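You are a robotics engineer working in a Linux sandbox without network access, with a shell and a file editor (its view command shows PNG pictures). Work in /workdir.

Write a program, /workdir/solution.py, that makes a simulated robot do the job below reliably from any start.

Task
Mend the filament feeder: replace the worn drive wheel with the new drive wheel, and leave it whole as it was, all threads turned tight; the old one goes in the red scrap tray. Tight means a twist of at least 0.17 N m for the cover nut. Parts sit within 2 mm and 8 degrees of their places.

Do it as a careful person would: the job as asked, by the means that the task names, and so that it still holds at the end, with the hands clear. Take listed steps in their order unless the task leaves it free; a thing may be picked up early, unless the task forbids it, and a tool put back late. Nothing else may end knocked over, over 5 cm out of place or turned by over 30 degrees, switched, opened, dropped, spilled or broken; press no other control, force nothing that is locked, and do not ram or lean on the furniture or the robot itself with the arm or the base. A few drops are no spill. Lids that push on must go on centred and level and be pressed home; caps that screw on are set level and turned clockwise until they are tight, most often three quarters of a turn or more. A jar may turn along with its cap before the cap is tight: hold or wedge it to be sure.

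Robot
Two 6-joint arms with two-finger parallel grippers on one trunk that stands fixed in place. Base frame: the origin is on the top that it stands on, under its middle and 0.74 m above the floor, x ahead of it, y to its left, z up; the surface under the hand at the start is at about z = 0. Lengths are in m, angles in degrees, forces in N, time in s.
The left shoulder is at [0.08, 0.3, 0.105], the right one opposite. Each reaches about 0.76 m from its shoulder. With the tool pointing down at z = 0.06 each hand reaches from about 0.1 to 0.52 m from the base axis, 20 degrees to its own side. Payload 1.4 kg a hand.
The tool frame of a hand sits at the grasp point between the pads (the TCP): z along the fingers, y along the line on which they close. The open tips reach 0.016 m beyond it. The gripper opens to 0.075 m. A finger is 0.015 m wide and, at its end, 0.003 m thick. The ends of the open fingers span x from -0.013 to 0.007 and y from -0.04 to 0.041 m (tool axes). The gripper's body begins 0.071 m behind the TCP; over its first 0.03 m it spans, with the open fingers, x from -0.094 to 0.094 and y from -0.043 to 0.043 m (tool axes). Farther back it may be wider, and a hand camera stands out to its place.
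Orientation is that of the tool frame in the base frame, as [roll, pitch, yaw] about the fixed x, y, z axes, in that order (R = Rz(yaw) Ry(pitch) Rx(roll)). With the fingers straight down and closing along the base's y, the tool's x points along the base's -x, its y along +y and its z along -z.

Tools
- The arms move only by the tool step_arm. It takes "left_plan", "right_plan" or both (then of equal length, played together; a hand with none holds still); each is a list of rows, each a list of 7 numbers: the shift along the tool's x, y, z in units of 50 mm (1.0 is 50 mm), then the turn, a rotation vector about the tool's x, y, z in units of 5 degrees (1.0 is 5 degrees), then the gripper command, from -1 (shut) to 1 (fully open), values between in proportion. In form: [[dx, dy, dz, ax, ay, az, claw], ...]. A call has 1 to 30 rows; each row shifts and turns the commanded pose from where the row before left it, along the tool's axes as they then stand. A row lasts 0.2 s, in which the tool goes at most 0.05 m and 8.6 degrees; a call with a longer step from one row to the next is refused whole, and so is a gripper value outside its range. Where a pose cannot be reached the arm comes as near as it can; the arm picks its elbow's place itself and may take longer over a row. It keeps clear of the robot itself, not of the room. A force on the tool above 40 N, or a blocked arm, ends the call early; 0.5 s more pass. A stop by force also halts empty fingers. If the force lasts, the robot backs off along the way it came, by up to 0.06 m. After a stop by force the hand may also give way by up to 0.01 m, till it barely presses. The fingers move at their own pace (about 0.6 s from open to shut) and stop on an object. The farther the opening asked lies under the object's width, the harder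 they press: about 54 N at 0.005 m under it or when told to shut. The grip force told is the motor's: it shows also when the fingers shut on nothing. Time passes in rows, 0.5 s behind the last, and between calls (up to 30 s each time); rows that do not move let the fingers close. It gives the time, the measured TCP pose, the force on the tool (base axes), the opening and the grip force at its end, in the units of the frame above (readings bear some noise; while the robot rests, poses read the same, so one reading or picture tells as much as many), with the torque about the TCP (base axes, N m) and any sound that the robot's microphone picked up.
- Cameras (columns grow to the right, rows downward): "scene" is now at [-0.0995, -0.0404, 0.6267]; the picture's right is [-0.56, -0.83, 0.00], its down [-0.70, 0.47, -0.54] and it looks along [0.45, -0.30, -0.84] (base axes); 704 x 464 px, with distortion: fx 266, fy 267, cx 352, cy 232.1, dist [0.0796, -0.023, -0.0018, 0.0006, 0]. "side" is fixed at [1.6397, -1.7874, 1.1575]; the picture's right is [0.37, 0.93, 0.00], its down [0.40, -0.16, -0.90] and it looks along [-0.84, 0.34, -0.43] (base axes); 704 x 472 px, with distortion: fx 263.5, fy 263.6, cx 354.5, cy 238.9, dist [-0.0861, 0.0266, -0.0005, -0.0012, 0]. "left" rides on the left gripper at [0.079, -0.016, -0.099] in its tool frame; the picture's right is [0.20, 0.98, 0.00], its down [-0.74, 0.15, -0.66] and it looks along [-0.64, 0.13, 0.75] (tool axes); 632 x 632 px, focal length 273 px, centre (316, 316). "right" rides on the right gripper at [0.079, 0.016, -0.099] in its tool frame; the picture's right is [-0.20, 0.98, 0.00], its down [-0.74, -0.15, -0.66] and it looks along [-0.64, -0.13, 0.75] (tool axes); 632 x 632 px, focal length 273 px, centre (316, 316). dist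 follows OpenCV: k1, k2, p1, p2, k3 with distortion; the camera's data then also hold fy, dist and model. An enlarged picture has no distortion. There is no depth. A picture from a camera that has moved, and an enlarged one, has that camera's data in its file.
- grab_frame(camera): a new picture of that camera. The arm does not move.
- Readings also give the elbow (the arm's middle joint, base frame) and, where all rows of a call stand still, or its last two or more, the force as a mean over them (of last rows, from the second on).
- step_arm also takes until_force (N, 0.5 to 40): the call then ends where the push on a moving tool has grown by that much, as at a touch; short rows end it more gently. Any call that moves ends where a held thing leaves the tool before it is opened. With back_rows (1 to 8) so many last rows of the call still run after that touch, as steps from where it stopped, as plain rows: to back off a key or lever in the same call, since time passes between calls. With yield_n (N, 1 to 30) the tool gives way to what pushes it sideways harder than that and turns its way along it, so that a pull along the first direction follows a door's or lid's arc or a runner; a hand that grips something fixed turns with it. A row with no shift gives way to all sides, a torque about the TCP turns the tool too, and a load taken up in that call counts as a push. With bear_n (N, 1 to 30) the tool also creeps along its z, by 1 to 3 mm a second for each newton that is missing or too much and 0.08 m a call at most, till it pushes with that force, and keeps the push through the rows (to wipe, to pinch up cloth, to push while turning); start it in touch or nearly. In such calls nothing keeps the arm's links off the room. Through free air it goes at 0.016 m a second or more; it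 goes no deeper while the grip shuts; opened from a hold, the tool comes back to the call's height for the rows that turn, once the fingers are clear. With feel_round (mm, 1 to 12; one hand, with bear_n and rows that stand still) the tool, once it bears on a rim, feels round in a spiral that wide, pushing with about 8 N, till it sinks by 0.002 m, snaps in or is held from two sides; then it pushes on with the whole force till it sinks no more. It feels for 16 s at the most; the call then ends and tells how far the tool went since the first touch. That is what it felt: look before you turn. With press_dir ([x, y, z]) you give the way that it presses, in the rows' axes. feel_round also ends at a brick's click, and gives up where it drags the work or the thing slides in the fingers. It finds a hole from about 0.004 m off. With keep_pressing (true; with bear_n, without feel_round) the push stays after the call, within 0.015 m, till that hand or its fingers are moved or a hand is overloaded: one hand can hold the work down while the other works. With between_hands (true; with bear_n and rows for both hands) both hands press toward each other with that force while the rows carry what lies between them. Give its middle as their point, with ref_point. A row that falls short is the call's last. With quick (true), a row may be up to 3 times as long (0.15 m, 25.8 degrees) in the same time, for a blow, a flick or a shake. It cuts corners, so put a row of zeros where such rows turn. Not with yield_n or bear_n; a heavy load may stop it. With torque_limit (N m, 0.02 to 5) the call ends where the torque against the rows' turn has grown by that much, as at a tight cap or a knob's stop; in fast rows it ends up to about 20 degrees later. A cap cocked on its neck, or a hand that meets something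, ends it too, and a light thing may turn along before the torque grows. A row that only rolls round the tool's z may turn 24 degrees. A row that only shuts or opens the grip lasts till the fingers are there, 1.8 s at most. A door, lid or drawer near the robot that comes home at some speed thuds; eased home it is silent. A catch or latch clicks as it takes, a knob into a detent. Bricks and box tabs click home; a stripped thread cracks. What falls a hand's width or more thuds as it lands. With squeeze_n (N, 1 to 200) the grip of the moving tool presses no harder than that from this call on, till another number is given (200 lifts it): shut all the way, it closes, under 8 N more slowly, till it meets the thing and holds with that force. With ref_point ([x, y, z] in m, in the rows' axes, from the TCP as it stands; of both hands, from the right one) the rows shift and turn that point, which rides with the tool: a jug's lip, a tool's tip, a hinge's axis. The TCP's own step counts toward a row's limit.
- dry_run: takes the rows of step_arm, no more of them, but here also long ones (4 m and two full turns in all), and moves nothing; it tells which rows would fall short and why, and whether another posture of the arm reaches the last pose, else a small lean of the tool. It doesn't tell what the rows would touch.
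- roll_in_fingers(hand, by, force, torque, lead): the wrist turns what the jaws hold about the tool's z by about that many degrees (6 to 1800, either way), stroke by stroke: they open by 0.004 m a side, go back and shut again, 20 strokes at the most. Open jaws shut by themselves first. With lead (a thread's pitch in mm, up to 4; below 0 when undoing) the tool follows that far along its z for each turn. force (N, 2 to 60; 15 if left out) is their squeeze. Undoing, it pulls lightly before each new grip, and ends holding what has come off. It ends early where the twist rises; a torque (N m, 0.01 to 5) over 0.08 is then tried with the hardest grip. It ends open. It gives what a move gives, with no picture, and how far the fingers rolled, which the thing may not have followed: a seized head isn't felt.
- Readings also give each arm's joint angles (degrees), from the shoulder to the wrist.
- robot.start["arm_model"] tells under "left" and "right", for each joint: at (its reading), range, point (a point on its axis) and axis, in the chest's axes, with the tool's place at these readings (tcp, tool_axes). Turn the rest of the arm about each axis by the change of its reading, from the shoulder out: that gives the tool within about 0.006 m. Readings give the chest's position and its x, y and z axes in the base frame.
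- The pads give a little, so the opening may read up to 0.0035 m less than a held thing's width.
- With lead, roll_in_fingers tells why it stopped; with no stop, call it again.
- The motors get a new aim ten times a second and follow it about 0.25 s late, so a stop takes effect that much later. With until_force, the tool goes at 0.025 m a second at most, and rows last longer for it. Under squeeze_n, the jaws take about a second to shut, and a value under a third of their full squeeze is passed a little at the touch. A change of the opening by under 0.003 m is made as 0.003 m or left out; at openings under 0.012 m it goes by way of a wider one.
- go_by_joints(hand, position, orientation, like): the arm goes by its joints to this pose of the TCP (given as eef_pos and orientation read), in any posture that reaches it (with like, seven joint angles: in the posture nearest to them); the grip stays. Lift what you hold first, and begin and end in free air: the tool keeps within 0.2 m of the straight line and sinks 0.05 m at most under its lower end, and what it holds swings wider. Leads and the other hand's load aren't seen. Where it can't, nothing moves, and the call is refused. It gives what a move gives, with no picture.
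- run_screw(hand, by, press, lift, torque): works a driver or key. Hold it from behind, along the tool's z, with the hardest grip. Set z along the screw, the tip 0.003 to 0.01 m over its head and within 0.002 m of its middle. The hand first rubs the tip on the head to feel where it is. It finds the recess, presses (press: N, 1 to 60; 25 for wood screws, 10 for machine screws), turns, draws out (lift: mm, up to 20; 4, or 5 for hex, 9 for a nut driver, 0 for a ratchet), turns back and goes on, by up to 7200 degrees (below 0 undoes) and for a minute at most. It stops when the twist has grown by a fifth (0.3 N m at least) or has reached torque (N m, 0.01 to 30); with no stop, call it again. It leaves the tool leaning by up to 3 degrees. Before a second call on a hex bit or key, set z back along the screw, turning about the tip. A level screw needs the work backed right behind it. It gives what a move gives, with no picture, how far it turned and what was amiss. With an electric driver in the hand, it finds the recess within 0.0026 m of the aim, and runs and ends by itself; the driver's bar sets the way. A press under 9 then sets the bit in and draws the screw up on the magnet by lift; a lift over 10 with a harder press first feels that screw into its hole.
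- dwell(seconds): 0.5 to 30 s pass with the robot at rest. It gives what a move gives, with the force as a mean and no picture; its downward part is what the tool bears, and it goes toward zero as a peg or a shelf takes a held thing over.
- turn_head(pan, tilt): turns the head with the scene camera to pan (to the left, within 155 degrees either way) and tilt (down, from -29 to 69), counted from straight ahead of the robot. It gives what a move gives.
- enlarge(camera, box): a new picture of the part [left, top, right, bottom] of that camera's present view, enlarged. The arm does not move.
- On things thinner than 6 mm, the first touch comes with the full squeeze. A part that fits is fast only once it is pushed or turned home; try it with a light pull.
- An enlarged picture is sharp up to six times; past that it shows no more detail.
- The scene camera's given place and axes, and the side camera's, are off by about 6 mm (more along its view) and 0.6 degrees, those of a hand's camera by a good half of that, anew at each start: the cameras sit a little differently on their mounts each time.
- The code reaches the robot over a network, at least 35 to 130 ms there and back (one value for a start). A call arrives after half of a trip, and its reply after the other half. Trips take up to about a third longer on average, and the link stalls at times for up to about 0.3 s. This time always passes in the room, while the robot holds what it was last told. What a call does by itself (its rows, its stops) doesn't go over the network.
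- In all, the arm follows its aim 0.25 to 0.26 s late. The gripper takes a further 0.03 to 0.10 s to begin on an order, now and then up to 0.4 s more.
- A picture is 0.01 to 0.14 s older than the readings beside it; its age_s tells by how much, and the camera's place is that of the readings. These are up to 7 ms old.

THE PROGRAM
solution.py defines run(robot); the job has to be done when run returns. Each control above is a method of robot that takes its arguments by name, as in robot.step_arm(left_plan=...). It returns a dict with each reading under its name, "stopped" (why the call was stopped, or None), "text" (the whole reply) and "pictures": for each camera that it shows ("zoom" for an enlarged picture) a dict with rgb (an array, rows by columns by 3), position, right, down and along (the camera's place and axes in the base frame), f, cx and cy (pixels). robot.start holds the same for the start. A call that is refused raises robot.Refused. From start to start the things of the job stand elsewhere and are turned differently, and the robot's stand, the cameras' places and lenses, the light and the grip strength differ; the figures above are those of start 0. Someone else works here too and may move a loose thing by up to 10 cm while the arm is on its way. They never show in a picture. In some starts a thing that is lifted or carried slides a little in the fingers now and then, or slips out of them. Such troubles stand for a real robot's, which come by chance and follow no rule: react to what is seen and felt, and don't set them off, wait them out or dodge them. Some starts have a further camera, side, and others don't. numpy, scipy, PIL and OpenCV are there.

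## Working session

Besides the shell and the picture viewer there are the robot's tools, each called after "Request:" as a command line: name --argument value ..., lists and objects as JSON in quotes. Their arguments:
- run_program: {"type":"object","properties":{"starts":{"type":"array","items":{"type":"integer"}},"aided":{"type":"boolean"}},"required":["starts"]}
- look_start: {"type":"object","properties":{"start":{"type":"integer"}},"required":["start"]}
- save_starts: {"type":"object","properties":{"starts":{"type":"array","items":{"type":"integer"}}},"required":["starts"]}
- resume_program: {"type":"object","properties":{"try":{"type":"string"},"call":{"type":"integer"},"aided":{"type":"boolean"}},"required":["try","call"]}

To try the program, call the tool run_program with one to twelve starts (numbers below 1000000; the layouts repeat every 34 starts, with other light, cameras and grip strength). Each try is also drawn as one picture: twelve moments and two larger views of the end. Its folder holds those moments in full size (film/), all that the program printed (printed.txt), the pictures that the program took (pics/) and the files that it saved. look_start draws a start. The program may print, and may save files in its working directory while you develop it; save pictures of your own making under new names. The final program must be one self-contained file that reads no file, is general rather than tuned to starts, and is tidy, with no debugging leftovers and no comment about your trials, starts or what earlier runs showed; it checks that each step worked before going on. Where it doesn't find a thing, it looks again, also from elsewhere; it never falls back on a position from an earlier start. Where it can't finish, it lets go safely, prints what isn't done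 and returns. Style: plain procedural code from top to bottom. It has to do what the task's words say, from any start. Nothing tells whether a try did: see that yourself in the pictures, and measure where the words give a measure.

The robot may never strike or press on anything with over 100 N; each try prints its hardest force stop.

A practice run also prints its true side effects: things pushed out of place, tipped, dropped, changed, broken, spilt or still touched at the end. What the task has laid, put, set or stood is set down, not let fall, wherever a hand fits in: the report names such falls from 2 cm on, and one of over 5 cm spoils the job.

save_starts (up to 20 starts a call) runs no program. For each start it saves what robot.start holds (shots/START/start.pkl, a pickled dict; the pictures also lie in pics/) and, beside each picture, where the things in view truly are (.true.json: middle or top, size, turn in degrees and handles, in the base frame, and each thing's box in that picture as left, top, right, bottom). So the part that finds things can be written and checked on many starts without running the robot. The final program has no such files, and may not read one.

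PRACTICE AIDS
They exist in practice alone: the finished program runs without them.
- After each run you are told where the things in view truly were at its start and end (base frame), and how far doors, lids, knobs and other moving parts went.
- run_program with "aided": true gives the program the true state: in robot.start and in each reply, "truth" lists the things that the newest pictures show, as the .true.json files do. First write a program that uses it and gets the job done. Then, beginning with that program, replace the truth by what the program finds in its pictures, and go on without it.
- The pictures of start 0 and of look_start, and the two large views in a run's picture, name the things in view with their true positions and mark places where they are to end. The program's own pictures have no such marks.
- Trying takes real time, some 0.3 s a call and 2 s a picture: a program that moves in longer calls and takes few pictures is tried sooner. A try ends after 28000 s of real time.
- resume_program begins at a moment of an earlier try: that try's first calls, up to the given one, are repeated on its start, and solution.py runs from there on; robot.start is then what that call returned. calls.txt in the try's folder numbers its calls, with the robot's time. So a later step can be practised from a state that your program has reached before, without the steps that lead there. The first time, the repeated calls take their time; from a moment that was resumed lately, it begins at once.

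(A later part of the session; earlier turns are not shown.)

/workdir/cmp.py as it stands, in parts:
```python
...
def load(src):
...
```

Request:
run_program --starts '[235,236,237,238,239,240,241,242,243,244,245,246]'

```text
start 235: the program ran to its end; ended at 1467 s after 656 calls; force stops 0; side effects: none; picture: runs/048_start235/film.png
truly, at the start (base frame, m): new drive wheel middle [0.305, -0.186, 0.009], turned -125.0 degrees; feeder cover middle [0.224, -0.122, 0.074], turned -31.0 degrees; cover nut middle [0.185, -0.098, 0.085], turned -31.0 degrees; cover nut middle [0.264, -0.146, 0.085], turned -31.0 degrees; feed knob middle [0.224, -0.122, 0.089], turned -31.0 degrees; red scrap tray top [0.354, -0.293, 0.003], turned 55.0 degrees; red scrap tray middle [0.354, -0.293, 0.015], turned 55.0 degrees; leaflet middle [0.371, 0.038, 0.133], turned -27.0 degrees
truly, at the end (base frame, m): feeder cover middle [0.224, -0.122, 0.074], turned -32.0 degrees; cover nut middle [0.185, -0.098, 0.085], turned 22.0 degrees; cover nut middle [0.264, -0.146, 0.085], turned 115.0 degrees; feed knob middle [0.224, -0.122, 0.089], turned -32.0 degrees; worn drive wheel middle [0.334, -0.323, 0.013], turned 55.0 degrees; red scrap tray top [0.357, -0.292, 0.003], turned 55.0 degrees; leaflet middle [0.371, 0.038, 0.133], turned -27.0 degrees; red scrap tray middle [0.357, -0.292, 0.015], turned 55.0 degrees
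The feeder is mended and the worn wheel is in the scrap tray.

start 236: the program ran to its end; ended at 1485 s after 669 calls; force stops 0; side effects: none; picture: runs/048_start236/film.png
truly, at the start (base frame, m): new drive wheel middle [0.333, -0.349, 0.009], turned -103.0 degrees; feeder cover middle [0.368, -0.203, 0.074], turned -38.0 degrees; cover nut middle [0.332, -0.175, 0.085], turned -38.0 degrees; cover nut middle [0.405, -0.232, 0.085], turned -38.0 degrees; feed knob middle [0.368, -0.203, 0.089], turned -38.0 degrees; worn drive wheel middle [0.368, -0.203, 0.051], turned -38.0 degrees; red scrap tray top [0.511, -0.418, 0.003], turned 177.0 degrees; masking tape middle [0.191, 0.413, 0.013], turned -38.0 degrees; red scrap tray middle [0.511, -0.418, 0.015], turned 177.0 degrees; leaflet middle [0.551, -0.08, 0.133], turned -27.0 degrees
truly, at the end (base frame, m): new drive wheel middle [0.368, -0.204, 0.051], turned -158.0 degrees; feeder cover middle [0.368, -0.204, 0.074], turned -38.0 degrees; cover nut middle [0.332, -0.175, 0.085], turned 52.0 degrees; cover nut middle [0.405, -0.232, 0.085], turned -124.0 degrees; feed knob middle [0.368, -0.203, 0.089], turned -38.0 degrees; worn drive wheel middle [0.514, -0.419, 0.013], turned -84.0 degrees; red scrap tray top [0.511, -0.418, 0.003], turned 177.0 degrees; masking tape middle [0.191, 0.413, 0.013], turned -38.0 degrees; red scrap tray middle [0.511, -0.418, 0.015], turned 177.0 degrees
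The feeder is mended and the worn wheel is in the scrap tray.

start 237: the program ran to its end; ended at 1493 s after 697 calls; force stops 0; side effects: none; picture: runs/048_start237/film.png
truly, at the start (base frame, m): new drive wheel middle [0.186, 0.136, 0.009], turned -26.0 degrees; feeder cover middle [0.284, 0.186, 0.074], turned -130.0 degrees; cover nut middle [0.314, 0.221, 0.085], turned -130.0 degrees; cover nut middle [0.254, 0.151, 0.085], turned -130.0 degrees; feed knob middle [0.284, 0.186, 0.089], turned -130.0 degrees; red scrap tray top [0.22, -0.014, 0.003], turned -139.0 degrees; notepad middle [0.248, -0.399, 0.004], turned -42.0 degrees; leaflet middle [0.51, 0.017, 0.133], turned -136.0 degrees; red scrap tray middle [0.22, -0.014, 0.015], turned -139.0 degrees
truly, at the end (base frame, m): new drive wheel middle [0.284, 0.186, 0.051], turned 168.0 degrees; feeder cover middle [0.284, 0.187, 0.074], turned -130.0 degrees; cover nut middle [0.314, 0.221, 0.085], turned -162.0 degrees; cover nut middle [0.254, 0.151, 0.085], turned 11.0 degrees; feed knob middle [0.284, 0.186, 0.089], turned -131.0 degrees; worn drive wheel middle [0.224, -0.012, 0.013], turned -138.0 degrees; red scrap tray top [0.219, -0.014, 0.003], turned -139.0 degrees; notepad middle [0.248, -0.399, 0.004], turned -42.0 degrees; leaflet middle [0.51, 0.017, 0.133], turned -136.0 degrees; red scrap tray middle [0.219, -0.014, 0.015], turned -139.0 degrees
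The feeder is mended and the worn wheel is in the scrap tray.

start 238: the program ran to its end; ended at 1454 s after 663 calls; force stops 0; side effects: none; picture: runs/048_start238/film.png
truly, at the start (base frame, m): new drive wheel middle [0.256, -0.086, 0.009], turned -29.0 degrees; feeder cover middle [0.322, -0.212, 0.074], turned -52.0 degrees; cover nut middle [0.294, -0.175, 0.085], turned -52.0 degrees; cover nut middle [0.35, -0.248, 0.085], turned -52.0 degrees; feed knob middle [0.322, -0.212, 0.089], turned -52.0 degrees; red scrap tray top [0.51, -0.366, 0.003], turned -79.0 degrees; red scrap tray middle [0.51, -0.366, 0.015], turned -79.0 degrees; masking tape middle [0.301, 0.429, 0.013], turned -52.0 degrees; leaflet middle [0.59, -0.065, 0.133], turned -46.0 degrees
truly, at the end (base frame, m): feeder cover middle [0.322, -0.211, 0.074], turned -52.0 degrees; cover nut middle [0.294, -0.175, 0.085], turned 74.0 degrees; cover nut middle [0.35, -0.248, 0.085], turned -51.0 degrees; feed knob middle [0.322, -0.212, 0.089], turned -53.0 degrees; worn drive wheel middle [0.51, -0.371, 0.013], turned -79.0 degrees; red scrap tray top [0.51, -0.366, 0.003], turned -79.0 degrees; masking tape middle [0.301, 0.429, 0.013], turned -52.0 degrees; red scrap tray middle [0.51, -0.366, 0.015], turned -79.0 degrees
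The feeder is mended and the worn wheel is in the scrap tray.

start 239: the program ran to its end; ended at 1513 s after 705 calls; force stops 0; side effects: none; picture: runs/048_start239/film.png
truly, at the start (base frame, m): new drive wheel middle [0.444, -0.439, 0.009], turned -134.0 degrees; feeder cover middle [0.353, -0.233, 0.074], turned -39.0 degrees; cover nut middle [0.317, -0.204, 0.085], turned -39.0 degrees; cover nut middle [0.388, -0.262, 0.085], turned -39.0 degrees; feed knob middle [0.353, -0.233, 0.089], turned -39.0 degrees; red scrap tray top [0.527, -0.343, 0.003], turned 7.0 degrees; red scrap tray middle [0.527, -0.343, 0.015], turned 7.0 degrees; masking tape middle [0.19, 0.387, 0.013], turned -39.0 degrees; leaflet middle [0.598, -0.048, 0.133], turned -37.0 degrees
truly, at the end (base frame, m): feeder cover middle [0.352, -0.233, 0.074], turned -40.0 degrees; cover nut middle [0.317, -0.204, 0.085], turned 147.0 degrees; cover nut middle [0.388, -0.262, 0.085], turned 53.0 degrees; feed knob middle [0.353, -0.233, 0.089], turned 96.0 degrees; worn drive wheel middle [0.509, -0.348, 0.013], turned 4.0 degrees; red scrap tray top [0.527, -0.343, 0.003], turned 7.0 degrees; masking tape middle [0.19, 0.387, 0.013], turned -39.0 degrees; red scrap tray middle [0.527, -0.343, 0.015], turned 7.0 degrees; leaflet middle [0.598, -0.048, 0.133], turned -37.0 degrees
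Trying again, as the cover nut left the fingers.
Trying again, as the feed knob is not where it was.
The feeder is mended and the worn wheel is in the scrap tray.

start 240: the program ran to its end; ended at 1511 s after 707 calls; force stops 0; side effects: none; picture: runs/048_start240/film.png
truly, at the start (base frame, m): new drive wheel middle [0.297, -0.226, 0.009], turned -136.0 degrees; feeder cover middle [0.295, -0.07, 0.074], turned -7.0 degrees; cover nut middle [0.249, -0.065, 0.085], turned -7.0 degrees; cover nut middle [0.34, -0.076, 0.085], turned -7.0 degrees; feed knob middle [0.295, -0.07, 0.089], turned -7.0 degrees; red scrap tray top [0.579, -0.163, 0.003], turned -69.0 degrees; leaflet middle [0.334, 0.096, 0.133], turned -7.0 degrees; red scrap tray middle [0.579, -0.163, 0.015], turned -69.0 degrees; notepad middle [0.802, 0.222, 0.004], turned 81.0 degrees
truly, at the end (base frame, m): new drive wheel middle [0.295, -0.07, 0.051], turned 174.0 degrees; feeder cover middle [0.294, -0.07, 0.074], turned -7.0 degrees; cover nut middle [0.249, -0.065, 0.085], turned 26.0 degrees; cover nut middle [0.34, -0.076, 0.085], turned 84.0 degrees; feed knob middle [0.295, -0.07, 0.089], turned -9.0 degrees; worn drive wheel middle [0.584, -0.162, 0.013], turned 131.0 degrees; red scrap tray top [0.581, -0.163, 0.003], turned -69.0 degrees; leaflet middle [0.334, 0.096, 0.133], turned -7.0 degrees; notepad middle [0.802, 0.222, 0.004], turned 81.0 degrees
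The feeder is mended and the worn wheel is in the scrap tray.

start 241: the program ran to its end; ended at 1469 s after 673 calls; force stops 0; side effects: none; picture: runs/048_start241/film.png
truly, at the start (base frame, m): new drive wheel middle [0.196, 0.101, 0.009], turned -111.0 degrees; feeder cover middle [0.311, 0.17, 0.074], turned -133.0 degrees; cover nut middle [0.342, 0.204, 0.085], turned -133.0 degrees; cover nut middle [0.28, 0.136, 0.085], turned -133.0 degrees; feed knob middle [0.311, 0.17, 0.089], turned -133.0 degrees; worn drive wheel middle [0.311, 0.17, 0.051], turned -133.0 degrees; red scrap tray top [0.238, -0.037, 0.003], turned -147.0 degrees; notepad middle [0.252, -0.413, 0.004], turned -45.0 degrees; red scrap tray middle [0.238, -0.037, 0.015], turned -147.0 degrees; leaflet middle [0.572, 0.017, 0.133], turned -134.0 degrees
truly, at the end (base frame, m): feeder cover middle [0.311, 0.17, 0.074], turned -133.0 degrees; cover nut middle [0.342, 0.204, 0.085], turned -177.0 degrees; cover nut middle [0.28, 0.136, 0.085], turned -22.0 degrees; feed knob middle [0.311, 0.17, 0.089], turned -133.0 degrees; worn drive wheel middle [0.24, -0.035, 0.013], turned -147.0 degrees; red scrap tray top [0.238, -0.037, 0.003], turned -147.0 degrees; notepad middle [0.252, -0.413, 0.004], turned -45.0 degrees; red scrap tray middle [0.238, -0.037, 0.015], turned -147.0 degrees; leaflet middle [0.572, 0.017, 0.133], turned -134.0 degrees
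The feeder is mended and the worn wheel is in the scrap tray.

start 242: the program ran to its end; ended at 1482 s after 699 calls; force stops 0; side effects: none; picture: runs/048_start242/film.png
truly, at the start (base frame, m): new drive wheel middle [0.399, -0.126, 0.009], turned 8.0 degrees; feeder cover middle [0.377, -0.199, 0.074], turned -35.0 degrees; cover nut middle [0.339, -0.173, 0.085], turned -35.0 degrees; cover nut middle [0.414, -0.226, 0.085], turned -35.0 degrees; feed knob middle [0.377, -0.199, 0.089], turned -35.0 degrees; worn drive wheel middle [0.377, -0.199, 0.051], turned -35.0 degrees; red scrap tray top [0.486, -0.306, 0.003], turned -37.0 degrees; red scrap tray middle [0.486, -0.306, 0.015], turned -37.0 degrees; masking tape middle [0.166, 0.407, 0.013], turned -35.0 degrees; leaflet middle [0.552, 0.067, 0.133], turned -29.0 degrees
truly, at the end (base frame, m): new drive wheel middle [0.376, -0.199, 0.051], turned -94.0 degrees; feeder cover middle [0.377, -0.199, 0.074], turned -35.0 degrees; cover nut middle [0.339, -0.173, 0.085], turned 47.0 degrees; cover nut middle [0.414, -0.226, 0.085], turned 24.0 degrees; feed knob middle [0.377, -0.199, 0.089], turned -35.0 degrees; worn drive wheel middle [0.486, -0.308, 0.013], turned -36.0 degrees; red scrap tray top [0.486, -0.306, 0.003], turned -37.0 degrees; masking tape middle [0.166, 0.407, 0.013], turned -35.0 degrees; leaflet middle [0.552, 0.067, 0.133], turned -29.0 degrees; red scrap tray middle [0.486, -0.306, 0.015], turned -37.0 degrees
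The feeder is mended and the worn wheel is in the scrap tray.

start 243: the program ran to its end; ended at 1452 s after 703 calls; force stops 0; side effects: none; picture: runs/048_start243/film.png
truly, at the start (base frame, m): new drive wheel middle [0.48, -0.178, 0.009], turned -28.0 degrees; feeder cover middle [0.368, -0.195, 0.074], turned 148.0 degrees; cover nut middle [0.407, -0.219, 0.085], turned 148.0 degrees; cover nut middle [0.329, -0.171, 0.085], turned 148.0 degrees; feed knob middle [0.368, -0.195, 0.089], turned 148.0 degrees; worn drive wheel middle [0.368, -0.195, 0.051], turned 148.0 degrees; red scrap tray top [0.238, -0.079, 0.003], turned -51.0 degrees; leaflet middle [0.313, -0.495, 0.133], turned 157.0 degrees; red scrap tray middle [0.238, -0.079, 0.015], turned -51.0 degrees
truly, at the end (base frame, m): new drive wheel middle [0.368, -0.195, 0.051], turned -91.0 degrees; feeder cover middle [0.368, -0.195, 0.074], turned 148.0 degrees; cover nut middle [0.407, -0.219, 0.085], turned -104.0 degrees; cover nut middle [0.329, -0.171, 0.085], turned -110.0 degrees; feed knob middle [0.368, -0.195, 0.089], turned 148.0 degrees; worn drive wheel middle [0.238, -0.078, 0.013], turned -48.0 degrees; red scrap tray top [0.238, -0.079, 0.003], turned -51.0 degrees; leaflet middle [0.313, -0.495, 0.133], turned 157.0 degrees; red scrap tray middle [0.238, -0.079, 0.015], turned -51.0 degrees
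The feeder is mended and the worn wheel is in the scrap tray.

start 244: the program ran to its end; ended at 1459 s after 681 calls; force stops 0; side effects: none; picture: runs/048_start244/film.png
truly, at the start (base frame, m): new drive wheel middle [0.414, -0.46, 0.009], turned 122.0 degrees; feeder cover middle [0.313, -0.211, 0.074], turned -48.0 degrees; cover nut middle [0.282, -0.177, 0.085], turned -48.0 degrees; cover nut middle [0.344, -0.245, 0.085], turned -48.0 degrees; feed knob middle [0.313, -0.211, 0.089], turned -48.0 degrees; red scrap tray top [0.502, -0.304, 0.003], turned -53.0 degrees; red scrap tray middle [0.502, -0.304, 0.015], turned -53.0 degrees; masking tape middle [0.245, 0.426, 0.013], turned -48.0 degrees; leaflet middle [0.483, -0.005, 0.133], turned -49.0 degrees
truly, at the end (base frame, m): feeder cover middle [0.312, -0.211, 0.074], turned -48.0 degrees; cover nut middle [0.282, -0.177, 0.085], turned 67.0 degrees; cover nut middle [0.344, -0.245, 0.085], turned -32.0 degrees; feed knob middle [0.313, -0.211, 0.089], turned -48.0 degrees; worn drive wheel middle [0.502, -0.305, 0.013], turned -52.0 degrees; red scrap tray top [0.502, -0.304, 0.003], turned -53.0 degrees; masking tape middle [0.245, 0.426, 0.013], turned -48.0 degrees; leaflet middle [0.483, -0.005, 0.133], turned -49.0 degrees; red scrap tray middle [0.502, -0.304, 0.015], turned -53.0 degrees
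Trying again, as the bearing is not where it was.
The feeder is mended and the worn wheel is in the scrap tray.

start 245: the program ran to its end; ended at 1561 s after 716 calls; force stops 0; side effects: none; picture: runs/048_start245/film.png
truly, at the start (base frame, m): new drive wheel middle [0.171, 0.21, 0.009], turned -132.0 degrees; feeder cover middle [0.296, 0.201, 0.074], turned -120.0 degrees; cover nut middle [0.319, 0.241, 0.085], turned -120.0 degrees; cover nut middle [0.273, 0.161, 0.085], turned -120.0 degrees; feed knob middle [0.296, 0.201, 0.089], turned -120.0 degrees; red scrap tray top [0.187, -0.015, 0.003], turned 53.0 degrees; notepad middle [0.362, -0.381, 0.004], turned -32.0 degrees; leaflet middle [0.565, 0.078, 0.133], turned -133.0 degrees; red scrap tray middle [0.187, -0.015, 0.015], turned 53.0 degrees
truly, at the end (base frame, m): feeder cover middle [0.296, 0.201, 0.074], turned -121.0 degrees; cover nut middle [0.319, 0.241, 0.085], turned -149.0 degrees; cover nut middle [0.273, 0.161, 0.085], turned 172.0 degrees; feed knob middle [0.296, 0.201, 0.089], turned -75.0 degrees; worn drive wheel middle [0.189, -0.015, 0.013], turned 53.0 degrees; red scrap tray top [0.187, -0.015, 0.003], turned 53.0 degrees; notepad middle [0.362, -0.381, 0.004], turned -32.0 degrees; red scrap tray middle [0.187, -0.015, 0.015], turned 53.0 degrees; leaflet middle [0.565, 0.078, 0.133], turned -133.0 degrees
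Trying again, as the feed knob is not where it was.
The feeder is mended and the worn wheel is in the scrap tray.

start 246: the program ran to its end; ended at 1454 s after 682 calls; force stops 0; side effects: none; picture: runs/048_start246/film.png
truly, at the start (base frame, m): new drive wheel middle [0.178, -0.183, 0.009], turned 110.0 degrees; feeder cover middle [0.296, -0.142, 0.074], turned -81.0 degrees; cover nut middle [0.289, -0.097, 0.085], turned -81.0 degrees; cover nut middle [0.303, -0.188, 0.085], turned -81.0 degrees; feed knob middle [0.296, -0.142, 0.089], turned -81.0 degrees; worn drive wheel middle [0.296, -0.142, 0.051], turned -81.0 degrees; red scrap tray top [0.364, -0.352, 0.003], turned -87.0 degrees; red scrap tray middle [0.364, -0.352, 0.015], turned -87.0 degrees; masking tape middle [0.588, 0.429, 0.013], turned -81.0 degrees; leaflet middle [0.592, -0.117, 0.133], turned -79.0 degrees; notepad middle [0.713, -0.554, 0.004], turned 7.0 degrees
truly, at the end (base frame, m): new drive wheel middle [0.296, -0.142, 0.051], turned 101.0 degrees; feeder cover middle [0.296, -0.143, 0.074], turned -81.0 degrees; cover nut middle [0.289, -0.097, 0.085], turned 31.0 degrees; cover nut middle [0.303, -0.188, 0.085], turned 55.0 degrees; feed knob middle [0.296, -0.142, 0.089], turned -82.0 degrees; worn drive wheel middle [0.364, -0.352, 0.013], turned 95.0 degrees; red scrap tray top [0.364, -0.353, 0.003], turned -87.0 degrees; red scrap tray middle [0.364, -0.353, 0.015], turned -87.0 degrees; masking tape middle [0.588, 0.429, 0.013], turned -81.0 degrees
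The feeder is mended and the worn wheel is in the scrap tray.
```

```bash
cd /workdir && ls runs/048_start239 runs/048_start239/film && ls runs/048_start239/pics | tail -n 20 && cat runs/048_start239/printed.txt && tail -n 30 runs/048_start239/calls.txt | cut -c1-220; cat runs/048_start*/printed.txt | sort | uniq -c
```

```text
runs/048_start239:
calls.txt
film
film.png
pics
printed.txt
solution.py

runs/048_start239/film:
00_0s.png
01_48s.png
02_103s.png
03_166s.png
04_236s.png
05_339s.png
06_530s.png
07_726s.png
08_900s.png
09_1055s.png
10_1299s.png
11_1513s.png
715_zoom.json
715_zoom.png
719_zoom.json
719_zoom.png
729_zoom.json
729_zoom.png
733_zoom.json
733_zoom.png
734_zoom.json
734_zoom.png
738_zoom.json
738_zoom.png
747_zoom.json
747_zoom.png
757_zoom.json
757_zoom.png
758_zoom.json
758_zoom.png
761_zoom.json
761_zoom.png
Trying again, as the cover nut left the fingers.
Trying again, as the feed knob is not where it was.
The feeder is mended and the worn wheel is in the scrap tray.
676 1466.3 s step_arm
677 1467.3 s step_arm
678 1468.2 s step_arm
679 1468.3 s enlarge
680 1469.3 s step_arm
681 1470.2 s step_arm
682 1471.2 s step_arm
683 1472.2 s step_arm
684 1473.1 s step_arm
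685 1474.1 s step_arm
686 1475.0 s step_arm
687 1476.0 s step_arm
688 1476.0 s enlarge
689 1477.0 s step_arm
690 1479.2 s step_arm
691 1480.5 s step_arm
692 1482.1 s step_arm
693 1484.0 s step_arm
694 1486.2 s step_arm
695 1487.1 s step_arm
696 1488.0 s step_arm
697 1490.1 s step_arm
698 1490.2 s enlarge
699 1490.3 s enlarge
700 1497.8 s step_arm
701 1503.7 s step_arm
702 1503.8 s enlarge
703 1505.0 s step_arm
704 1511.7 s step_arm
705 1513.1 s step_arm
     12 The feeder is mended and the worn wheel is in the scrap tray.
      1 Trying again, as the bearing is not where it was.
      1 Trying again, as the cover nut left the fingers.
      2 Trying again, as the feed knob is not where it was.
```

View /workdir/runs/048_start239/film.png

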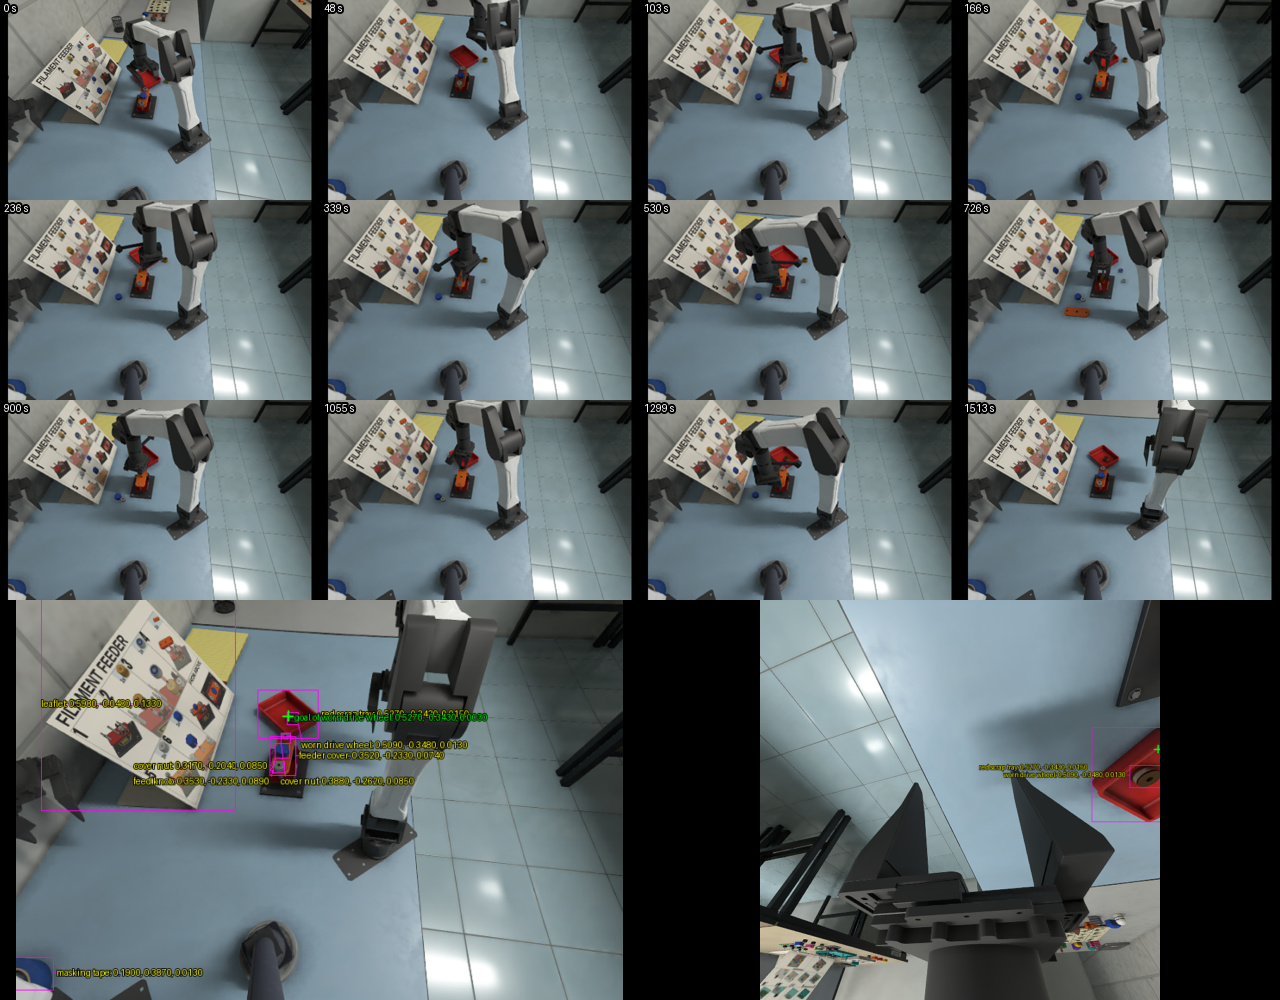

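```bash
cd /workdir && cat runs/048_start239/pics/747_zoom.json | head -c 900; echo; ls runs/048_start239/pics | grep -c png; ls runs/048_start239/pics | grep png | tr '\n' ' ' | cut -c1-2500; echo; grep -n "def level_of" -A32 final.py
```

```text
{"position": [0.3244, -0.315, 0.2043], "right": [-0.9531, 0.3013, 0.0314], "down": [0.2378, 0.68, 0.6935], "along": [0.1876, 0.6684, -0.7197], "f": 507.6, "cx": 316.0, "cy": 494.4, "age_s": 0.049}
118
000_left.png 000_right.png 000_scene.png 000_side.png 001_zoom.png 003_zoom.png 005_zoom.png 008_zoom.png 009_zoom.png 010_zoom.png 012_zoom.png 013_zoom.png 014_zoom.png 017_zoom.png 018_zoom.png 019_zoom.png 022_zoom.png 023_zoom.png 024_zoom.png 028_zoom.png 030_zoom.png 033_zoom.png 034_zoom.png 038_zoom.png 042_zoom.png 045_zoom.png 055_zoom.png 056_zoom.png 065_zoom.png 068_zoom.png 072_zoom.png 174_zoom.png 175_zoom.png 184_zoom.png 188_zoom.png 191_zoom.png 273_zoom.png 274_zoom.png 279_zoom.png 280_zoom.png 281_zoom.png 283_zoom.png 287_zoom.png 289_zoom.png 293_zoom.png 294_zoom.png 301_zoom.png 303_zoom.png 306_zoom.png 313_zoom.png 314_zoom.png 323_zoom.png 325_zoom.png 327_zoom.png 334_zoom.png 336_zoom.png 337_zoom.png 348_zoom.png 350_zoom.png 359_zoom.png 361_zoom.png 362_zoom.png 367_zoom.png 373_zoom.png 374_zoom.png 376_zoom.png 383_zoom.png 386_zoom.png 387_zoom.png 392_zoom.png 395_zoom.png 406_zoom.png 407_zoom.png 410_zoom.png 420_zoom.png 422_zoom.png 423_zoom.png 428_zoom.png 434_zoom.png 435_zoom.png 437_zoom.png 443_zoom.png 446_zoom.png 447_zoom.png 453_zoom.png 456_zoom.png 475_zoom.png 478_zoom.png 553_zoom.png 554_zoom.png 557_zoom.png 566_zoom.png 567_zoom.png 568_zoom.png 578_zoom.png 581_zoom.png 588_zoom.png 591_zoom.png 592_zoom.png 599_zoom.png 601_zoom.png 617_zoom.png 621_zoom.png 704_zoom.png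 705_zoom.png 708_zoom.png 711_zoom.png 712_zoom.png 715_zoom.png 719_zoom.png 729_zoom.png 733_zoom.png 734_zoom.png 738_zoom.png 747_zoom.png 757_zoom.png 758_zoom.png 761_zoom.png 

843:def level_of(part):
844-    """The height of the part's underside on its shaft or studs as the hand's camera sees it; None if it isn't there."""
845-    see_feeder(snap(NEAR))
846-    foot = S.feeder @ flat(*part.seat[:2, 3])
847-    p = zoom_on(S.hand, carry(foot, np.vstack([part.body + (0, 0, z) for z in (part.seat[2, 3], part.entry)])), 8)
848-    _, level = max(fit_on_pin(p, part, foot, level) for level in np.arange(part.seat[2, 3], part.entry, 3))
849-    share, level = fit_on_pin(p, part, foot, level)
850-    return level if share > .62 else None
851-
852-
853-# ---------------------------------------------------------------- Planning ways and grasps
854-
855-CRUISE = 122.0  # the height at which the hand crosses over the things
856-LEAN = 36.0  # the most that the hand leans to take or lay a part
857-WRIST_MOTOR = drum(38, -40, 90, n=8)[8:24]
858-
859-
860-def block(T, X):
861-    """The box round points of the frame T, as the transform into its middle and its half sides."""
862-    low, high = np.min(X, 0), np.max(X, 0)
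863-    return inv(T @ frame(t=(low + high) / 2)), (high - low) / 2
864-
865-
866-def obstacles(but=None):
867-    """Blocks for the feeder, the parts, the tray's walls, the leaflet and the robot's own trunk and idle arm."""
868-    out = [block(S.feeder, X) for X in PINS + GEAR + [slab(75, 55, 0, 0, 7.3), slab(58, 31, 0, 7, 42)]]
869-    out += [block(pose_of(q), q.body) for q in S.parts if q is not but and q is not S.held and q.state != 'lost']
870-    if S.tray is not None:
871-        out += [block(S.tray, [(x * 75, y * 55, 0), (x * 68 - y * 75, y * 48 - x * 55, 30),
872-                               (x * 68 + y * 75, y * 48 + x * 55, 30)]) for x, y in ((1, 0), (-1, 0), (0, 1), (0, -1))]
873-    if S.leaflet is not None:
874-        out.append(block(S.leaflet @ EASEL, [(-235, -20, -170), (235, 310, 12)]))
875-    out += [block(flat(*at[:2]), X) for at in S.shoulders.values()
```

```bash
cd /workdir && grep -n "left the fingers" -B14 -A4 final.py | head -120; grep -n "def tighten" -A30 final.py
```

```text
343-    for k in range(0, len(rows), 30):
344-        reply = note(S.robot.step_arm(**{hand + '_plan': rows[k:k + 30]}, **how))
345-        short = 'out of reach' in reply['text']
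346-        if short:
347-            # A move to where the arm already is brings the commanded pose back to the measured one.
348-            with contextlib.suppress(S.robot.Refused):
349-                note(S.robot.go_by_joints(hand=hand, position=reply[hand + '_eef_pos'],
350-                                          orientation=reply[hand + '_orientation'], like=reply[hand + '_joint angles']))
351-        if short or reply['stopped']:
352-            break
353-    S.lead = np.zeros(6) if short or reply['stopped'] else aims[-1] - S.q
354-    if S.held and S.opening == 0 and S.width < span_of(S.held) - 5:
355-        part, S.held = S.held, None
356-        part.pose, part.state = hand_pose() @ part.grasp, 'lost'
357:        raise Trouble(f'the {part.name} left the fingers')
358-    if reply['stopped'] or short and np.abs(aims[-1] - S.q).max() > 6:
359-        S.shunned.append(hand_pose(aims[-1]))
360-        raise Trouble('the hand could not get where it was sent')
361-
1631:def tighten(nut):
1632-    """Turns the nut by small steps with the hardest grip; tells whether the twist shows that it is tight."""
1633-    point, _ = regrip_nut(nut, 1, HARDEST)
1634-    yaw, twists = yaw_of(hand_pose()), [0]
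1635-    for by in range(3, 42, 3):
1636-        travel(upright(point, yaw - by))
1637-        twists.append(S.torque[2])
1638-        if np.mean(twists[-2:]) > AMPLE:
1639-            break
1640-    return np.mean(sorted(twists)[-2:]) > TIGHT
1641-
1642-
1643-def screw_on(nut):
1644-    """Runs the nut down its stud and tightens it."""
1645-    reach_round(nut, over_feeder(nut_point(nut), 100))
1646-    for _ in range(16):
1647-        starting, due = nut.rise > THREAD - .5, nut.rise == 0
1648-        point, by = regrip_nut(nut, 1, GENTLE)
1649-        sink = min(by / 360, nut.rise)
1650-        spin(point - (0, 0, 5 * starting), by, -sink)
1651-        nut.rise -= sink
1652-        if starting and comes_up():
1653-            draw_up(nut)
1654-            raise Trouble('a cover nut did not take the thread')
1655-        if (due or S.torque[2] > SNUG and nut.rise < 2) and tighten(nut):
1656-            return leave(nut, 'fitted')
1657-    leave(nut, 'lost')
1658-    raise Trouble('a cover nut does not get tight')
1659-
1660-
1661-# ---------------------------------------------------------------- The job
```

```bash
cd /workdir && cat > /tmp/m.py <<'E'
import glob,json,sys,numpy as np,cv2
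F={235:(.224,-.122),238:(.322,-.212),239:(.353,-.233),241:(.311,.170),244:(.313,-.211),245:(.296,.201)}
rows=[]
def crop(f,c,r=.05):
    j=json.load(open(f[:-4]+'.json')); d=np.array(c)-j['position']; z=d@j['along']
    if z<=0: return None
    u=j['cx']+j['f']*(d@j['right'])/z; v=j['cy']+j['f']*(d@j['down'])/z; s=j['f']*r/z
    im=cv2.imread(f)
    if not(0<u<im.shape[1] and 0<v<im.shape[0]) or z>.3: return None
    k=100/s
    return cv2.warpAffine(im,np.array([[k,0,100-k*u],[0,k,100-k*v]]),(200,200),flags=cv2.INTER_AREA)
cols=[]
for s,c in F.items():
    fs=sorted(glob.glob(f'runs/048_start{s}/pics/*_zoom.png'))
    best=[]
    for f in fs[len(fs)//3:]:
        im=crop(f,(*c,.055),.016)
        if im is None: continue
        h=cv2.cvtColor(im,cv2.COLOR_BGR2HSV)
        best.append((((h[...,0]>17)&(h[...,0]<32)&(h[...,1]>100)).mean(),f))
    seen=[f for v,f in best if v>.12]
    a=crop(seen[-1],(*c,.06),.04); cv2.putText(a,f'{s} {seen[-1][-12:-9]}',(2,14),0,.5,(255,255,255),1)
    last=[f for f in fs[-6:-1] if crop(f,(*c,.09)) is not None][-2]
    b=crop(last,(*c,.07),.065); cv2.putText(b,last[-12:-9],(2,14),0,.5,(255,255,255),1)
    cols.append(np.vstack([a,b]))
cv2.imwrite('/tmp/m.png',np.hstack(cols))
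fs=[f'runs/048_start239/pics/{n}_zoom.png' for n in (557,566,567,568,578,581,588,591,592,599,601,617)]
ims=[cv2.resize(cv2.imread(f),(200,200)) for f in fs]
for im,f in zip(ims,fs): cv2.putText(im,f[-12:-9],(2,14),0,.5,(255,255,255),1)
cv2.imwrite('/tmp/m2.png',np.vstack([np.hstack(ims[:6]),np.hstack(ims[6:])]))
E
python3 /tmp/m.py; cmp final.py solution.py && cmp solution.py runs/048_start239/solution.py && echo same
```

```text
same
```

View /tmp/m.png

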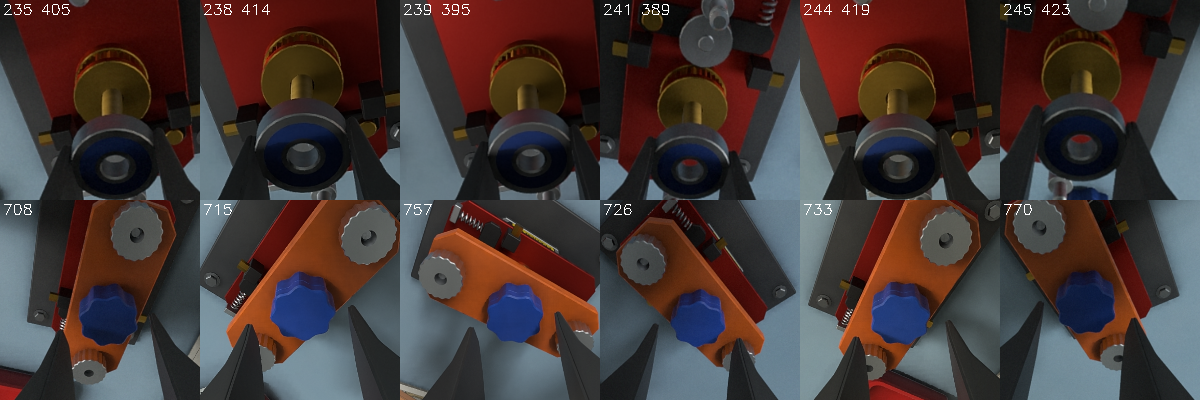

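View /tmp/m2.png

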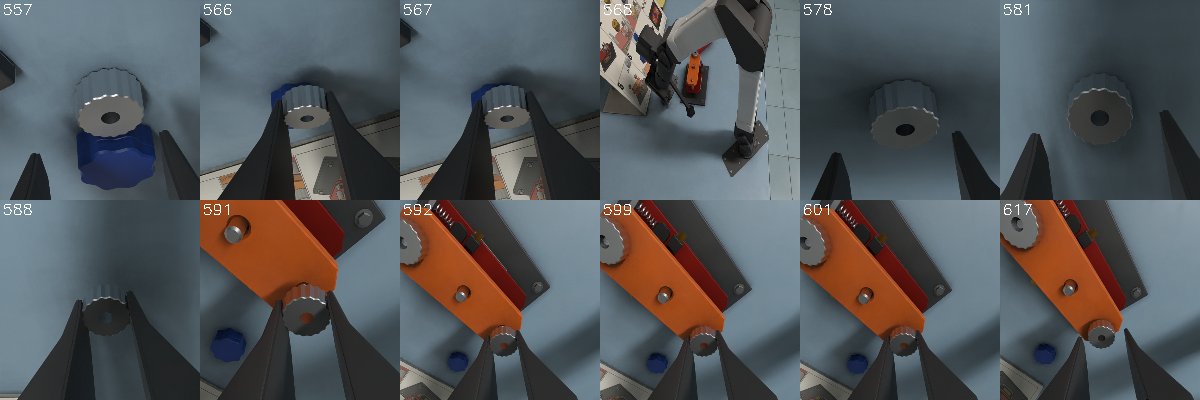

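```bash
cd /workdir && grep -n "knob\|lobe\|\.sym\|period" final.py | head -50; grep -n "^def find(" -A50 final.py; grep -n "^def recognise" -A36 final.py
```

```text
3:The knob, both cover nuts, the cover and the bearing come off and are laid on the bench, and the worn wheel goes in the
127:def rim(r, z, lobes=0, depth=0.0):
130:    r = r - depth * np.abs(np.sin(a * lobes / 2)) ** 1.6
172:def make_part(name, kind, width, height, seat, entry, bite, colour, model, lobes=0, under=None):
182:                           colour=colour, model=model, lobes=lobes, under=under, body=body,
190:    knob = [(drum(15, 2, 12), None), (rim(17, 15, 8, 1.8), 'blue'), (drum(17, 6, 15), None),
196:    S.knob = make_part('feed knob', 'knob', 32, 16, (0, 0, 81), 91, 13, 'blue', knob, 8)
203:    S.new.sided = S.knob.sided = True
204:    S.parts = [S.knob, *S.nuts, S.cover, S.bearing, S.worn, S.new]
575:def match(pictures, marks, period):
583:    for yaw in range(0, period, 3):
802:    lobes = 6 if from_below and part.kind == 'wheel' else part.lobes
804:        loose[5] = 45 / lobes if lobes else .01
806:    for phase in np.array([0, 1, -1, 2, -2]) * 72 / lobes if lobes else [0]:
815:    if lobes:
817:        T = T @ flat(0, 0, 0, 360 / lobes * round(yaw_of(inv(T) @ guess @ over) * lobes / 360))
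994:        keeps_its_turn = skew <= 14 and part.kind in ('knob', 'cover')
1017:    step = 180 if part.kind == 'cover' else 45 if part.kind == 'knob' else step
1300:    return pose @ part.over if part is S.knob and abs(face) > .3 and shows_hole(p, part, pose) == (face > 0) else pose
1426:    close_on(part, HARDEST if part.kind in ('knob', 'bearing') else GENTLE, pose)
1547:def press_home(knob):
1548:    """Presses on the knob with the fingertips till it snaps on."""
1549:    top = over_feeder(carry(knob.seat, (0, 0, knob.height + 16)), 0)
1557:    grip(knob.width + 13)
1720:    if part.kind in ('bearing', 'knob'):
1722:        push_down(part, thread_on(part, 3.5, (7, 15, 23, 30)), part.seat[2, 3] - 2 * (part is S.knob))
1737:    if part is S.knob and 'snap' not in S.heard:
1803:    S.todo = [(remove, part) for part in (S.knob, *S.nuts, S.cover, S.bearing, S.worn)]
1804:    S.todo += [(refit, part) for part in (S.new, S.bearing, S.cover, *S.nuts, S.knob)] + [(recheck, S.worn)]
1340:def find(part):
1341-    """Searches for a part whose place is not known."""
1342-    grip(75)
1343-    if sits_on_pin(part):
1344-        return
1345-    eyes, tried = [], []
1346-    for place in places_to_look(part):
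1347-        if place[0] < -30 or not 110 < reach_of(place) < 600:
1348-            continue
1349-        eyes.append(look_at(place, eyes[-1:]))
1350-        finds = []
1351-        for rank, guess in enumerate(likely_poses(snap(WHOLE), part, 480)):
1352-            if all(np.abs(gap(guess, T)).max() > 10 for T in tried):
1353-                if abs(facing(part, guess)) > .3 and (seen := recognise(part, guess)) is not None:
1354-                    finds.insert(0, seen)
1355-                    break
1356-                if rank < 2 and abs(facing(part, guess)) < .45:
1357-                    finds.append(guess)
1358-        for guess in finds:
1359-            tried.append(guess)
1360-            if (seen := confirm(part, guess)) is not None:
1361-                part.pose, part.state, part.found_at = seen, 'loose', S.reply['time']
1362-                sits_on_pin(part)
1363-                return
1364-    raise Hopeless(f'the {part.name} is not to be found')
1365-
1366-
1367-def just_found(part):
1368-    return S.reply['time'] < part.found_at + 40
1369-
1370-
1371-# ---------------------------------------------------------------- Taking and laying parts
1372-
1373-FINE, FAIR, ROUGH = (.5, 1, .5, .7), (.8, 1, .7, 1.5), (2, 1.5, 1, 2)  # tolerances for settle()
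1374-GENTLE, HARDEST = 35, 200  # squeezes, in N
1375-
1376-
1377-def close_on(part, squeeze, pose):
1378-    """Shuts the fingers on the part at this pose, and checks by their opening that they have it."""
1379-    for force in sorted({GENTLE, squeeze}):
1380-        with contextlib.suppress(Trouble):  # the jolt of the first touch may stop the call
1381-            grip(0, squeeze_n=force)
1382-    part.grasp = inv(hand_pose()) @ pose
1383-    if abs(S.width - span_of(part) + 1) > 2.2:
1384-        S.shunned.append(hand_pose())
1385-        grip(span_of(part) + 13)
1386-        travel(raised(hand_pose(), 25), pace=6)
1387-        part.pose, part.state = pose, 'lost'
1388-        raise Trouble(f'the fingers missed the {part.name}')
1389-    part.grasp[1, 3] -= carry(part.grasp, part.middle)[1]
1390-    if part.grasp[2, 2] > 0 and not part.sided:
1286:def recognise(part, guess):
1287-    """The part's pose if the hand's camera, enlarged, shows it near the guess with either face up; else None."""
1288-    p = zoom_on(S.hand, carry(guess, part.body), 10)
1289-    if hide_screens(p, part, guess) > .6:
1290-        return None
1291-    starts, fits = (guess, guess @ part.over) if part.under and abs(facing(part, guess)) > .4 else [guess], []
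1292-    for loose in ((3, 3, 3, .5, .5, 4), (4, 4, 4, 9, 9, 4)):
1293-        fits += [see_part(p, part, start, loose) for start in starts]
1294-        pose, share = max(fits, key=lambda f: f[1] + .015 * f[0][:3, 2] @ guess[:3, 2])
1295-        if share > .88:
1296-            break
1297-    if share < .68 + .04 * abs(pose[2, 2]) or not could_lie(part, carry(pose, [part.middle]))[0]:
1298-        return None
1299-    face = facing(part, pose)
1300-    return pose @ part.over if part is S.knob and abs(face) > .3 and shows_hole(p, part, pose) == (face > 0) else pose
1301-
1302-
1303-def confirm(part, pose):
1304-    """Looks at a find again, from near by and from another side, where one of its faces shows."""
1305-    middle = carry(pose, part.middle)
1306-    edge_on = [middle + side * np.cross(pose[:3, 2], (0, 0, 170)) + (0, 0, 215) for side in (1, 0, -1)]
1307-    look_at(middle, 2 * edge_on if abs(pose[2, 2]) < .5 else [eye_of(hand_pose())])
1308-    seen = recognise(part, pose)
1309-    if seen is None:
1310-        near = [T for T in likely_poses(snap(WHOLE), part, 480) if norm(carry(T, part.middle) - middle) < 30]
1311-        seen = next((T for T in (recognise(part, guess) for guess in near) if T is not None), None)
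1312-    return seen if seen is not None and abs(facing(part, seen)) > .3 else None
1313-
1314-
1315-def places_to_look(part):
1316-    """Where the part was last, what looks like it to the scene camera, the tray, and rings round the feeder."""
1317-    feeder = S.feeder[:3, 3]
1318-    if part.pose is not None:
1319-        last = part.pose[:3, 3] * (1, 1, 0)
1320-        yield from [last + (0, 0, 80 * over_deck(last, 6))] * 2
1321-    for middle in [feeder] + [feeder + d for d in grid((-200, 200), (-200, 200), [0])]:
1322-        for pose in likely_poses(zoom_on('scene', middle[None], 230), part, 1200)[:2]:
```

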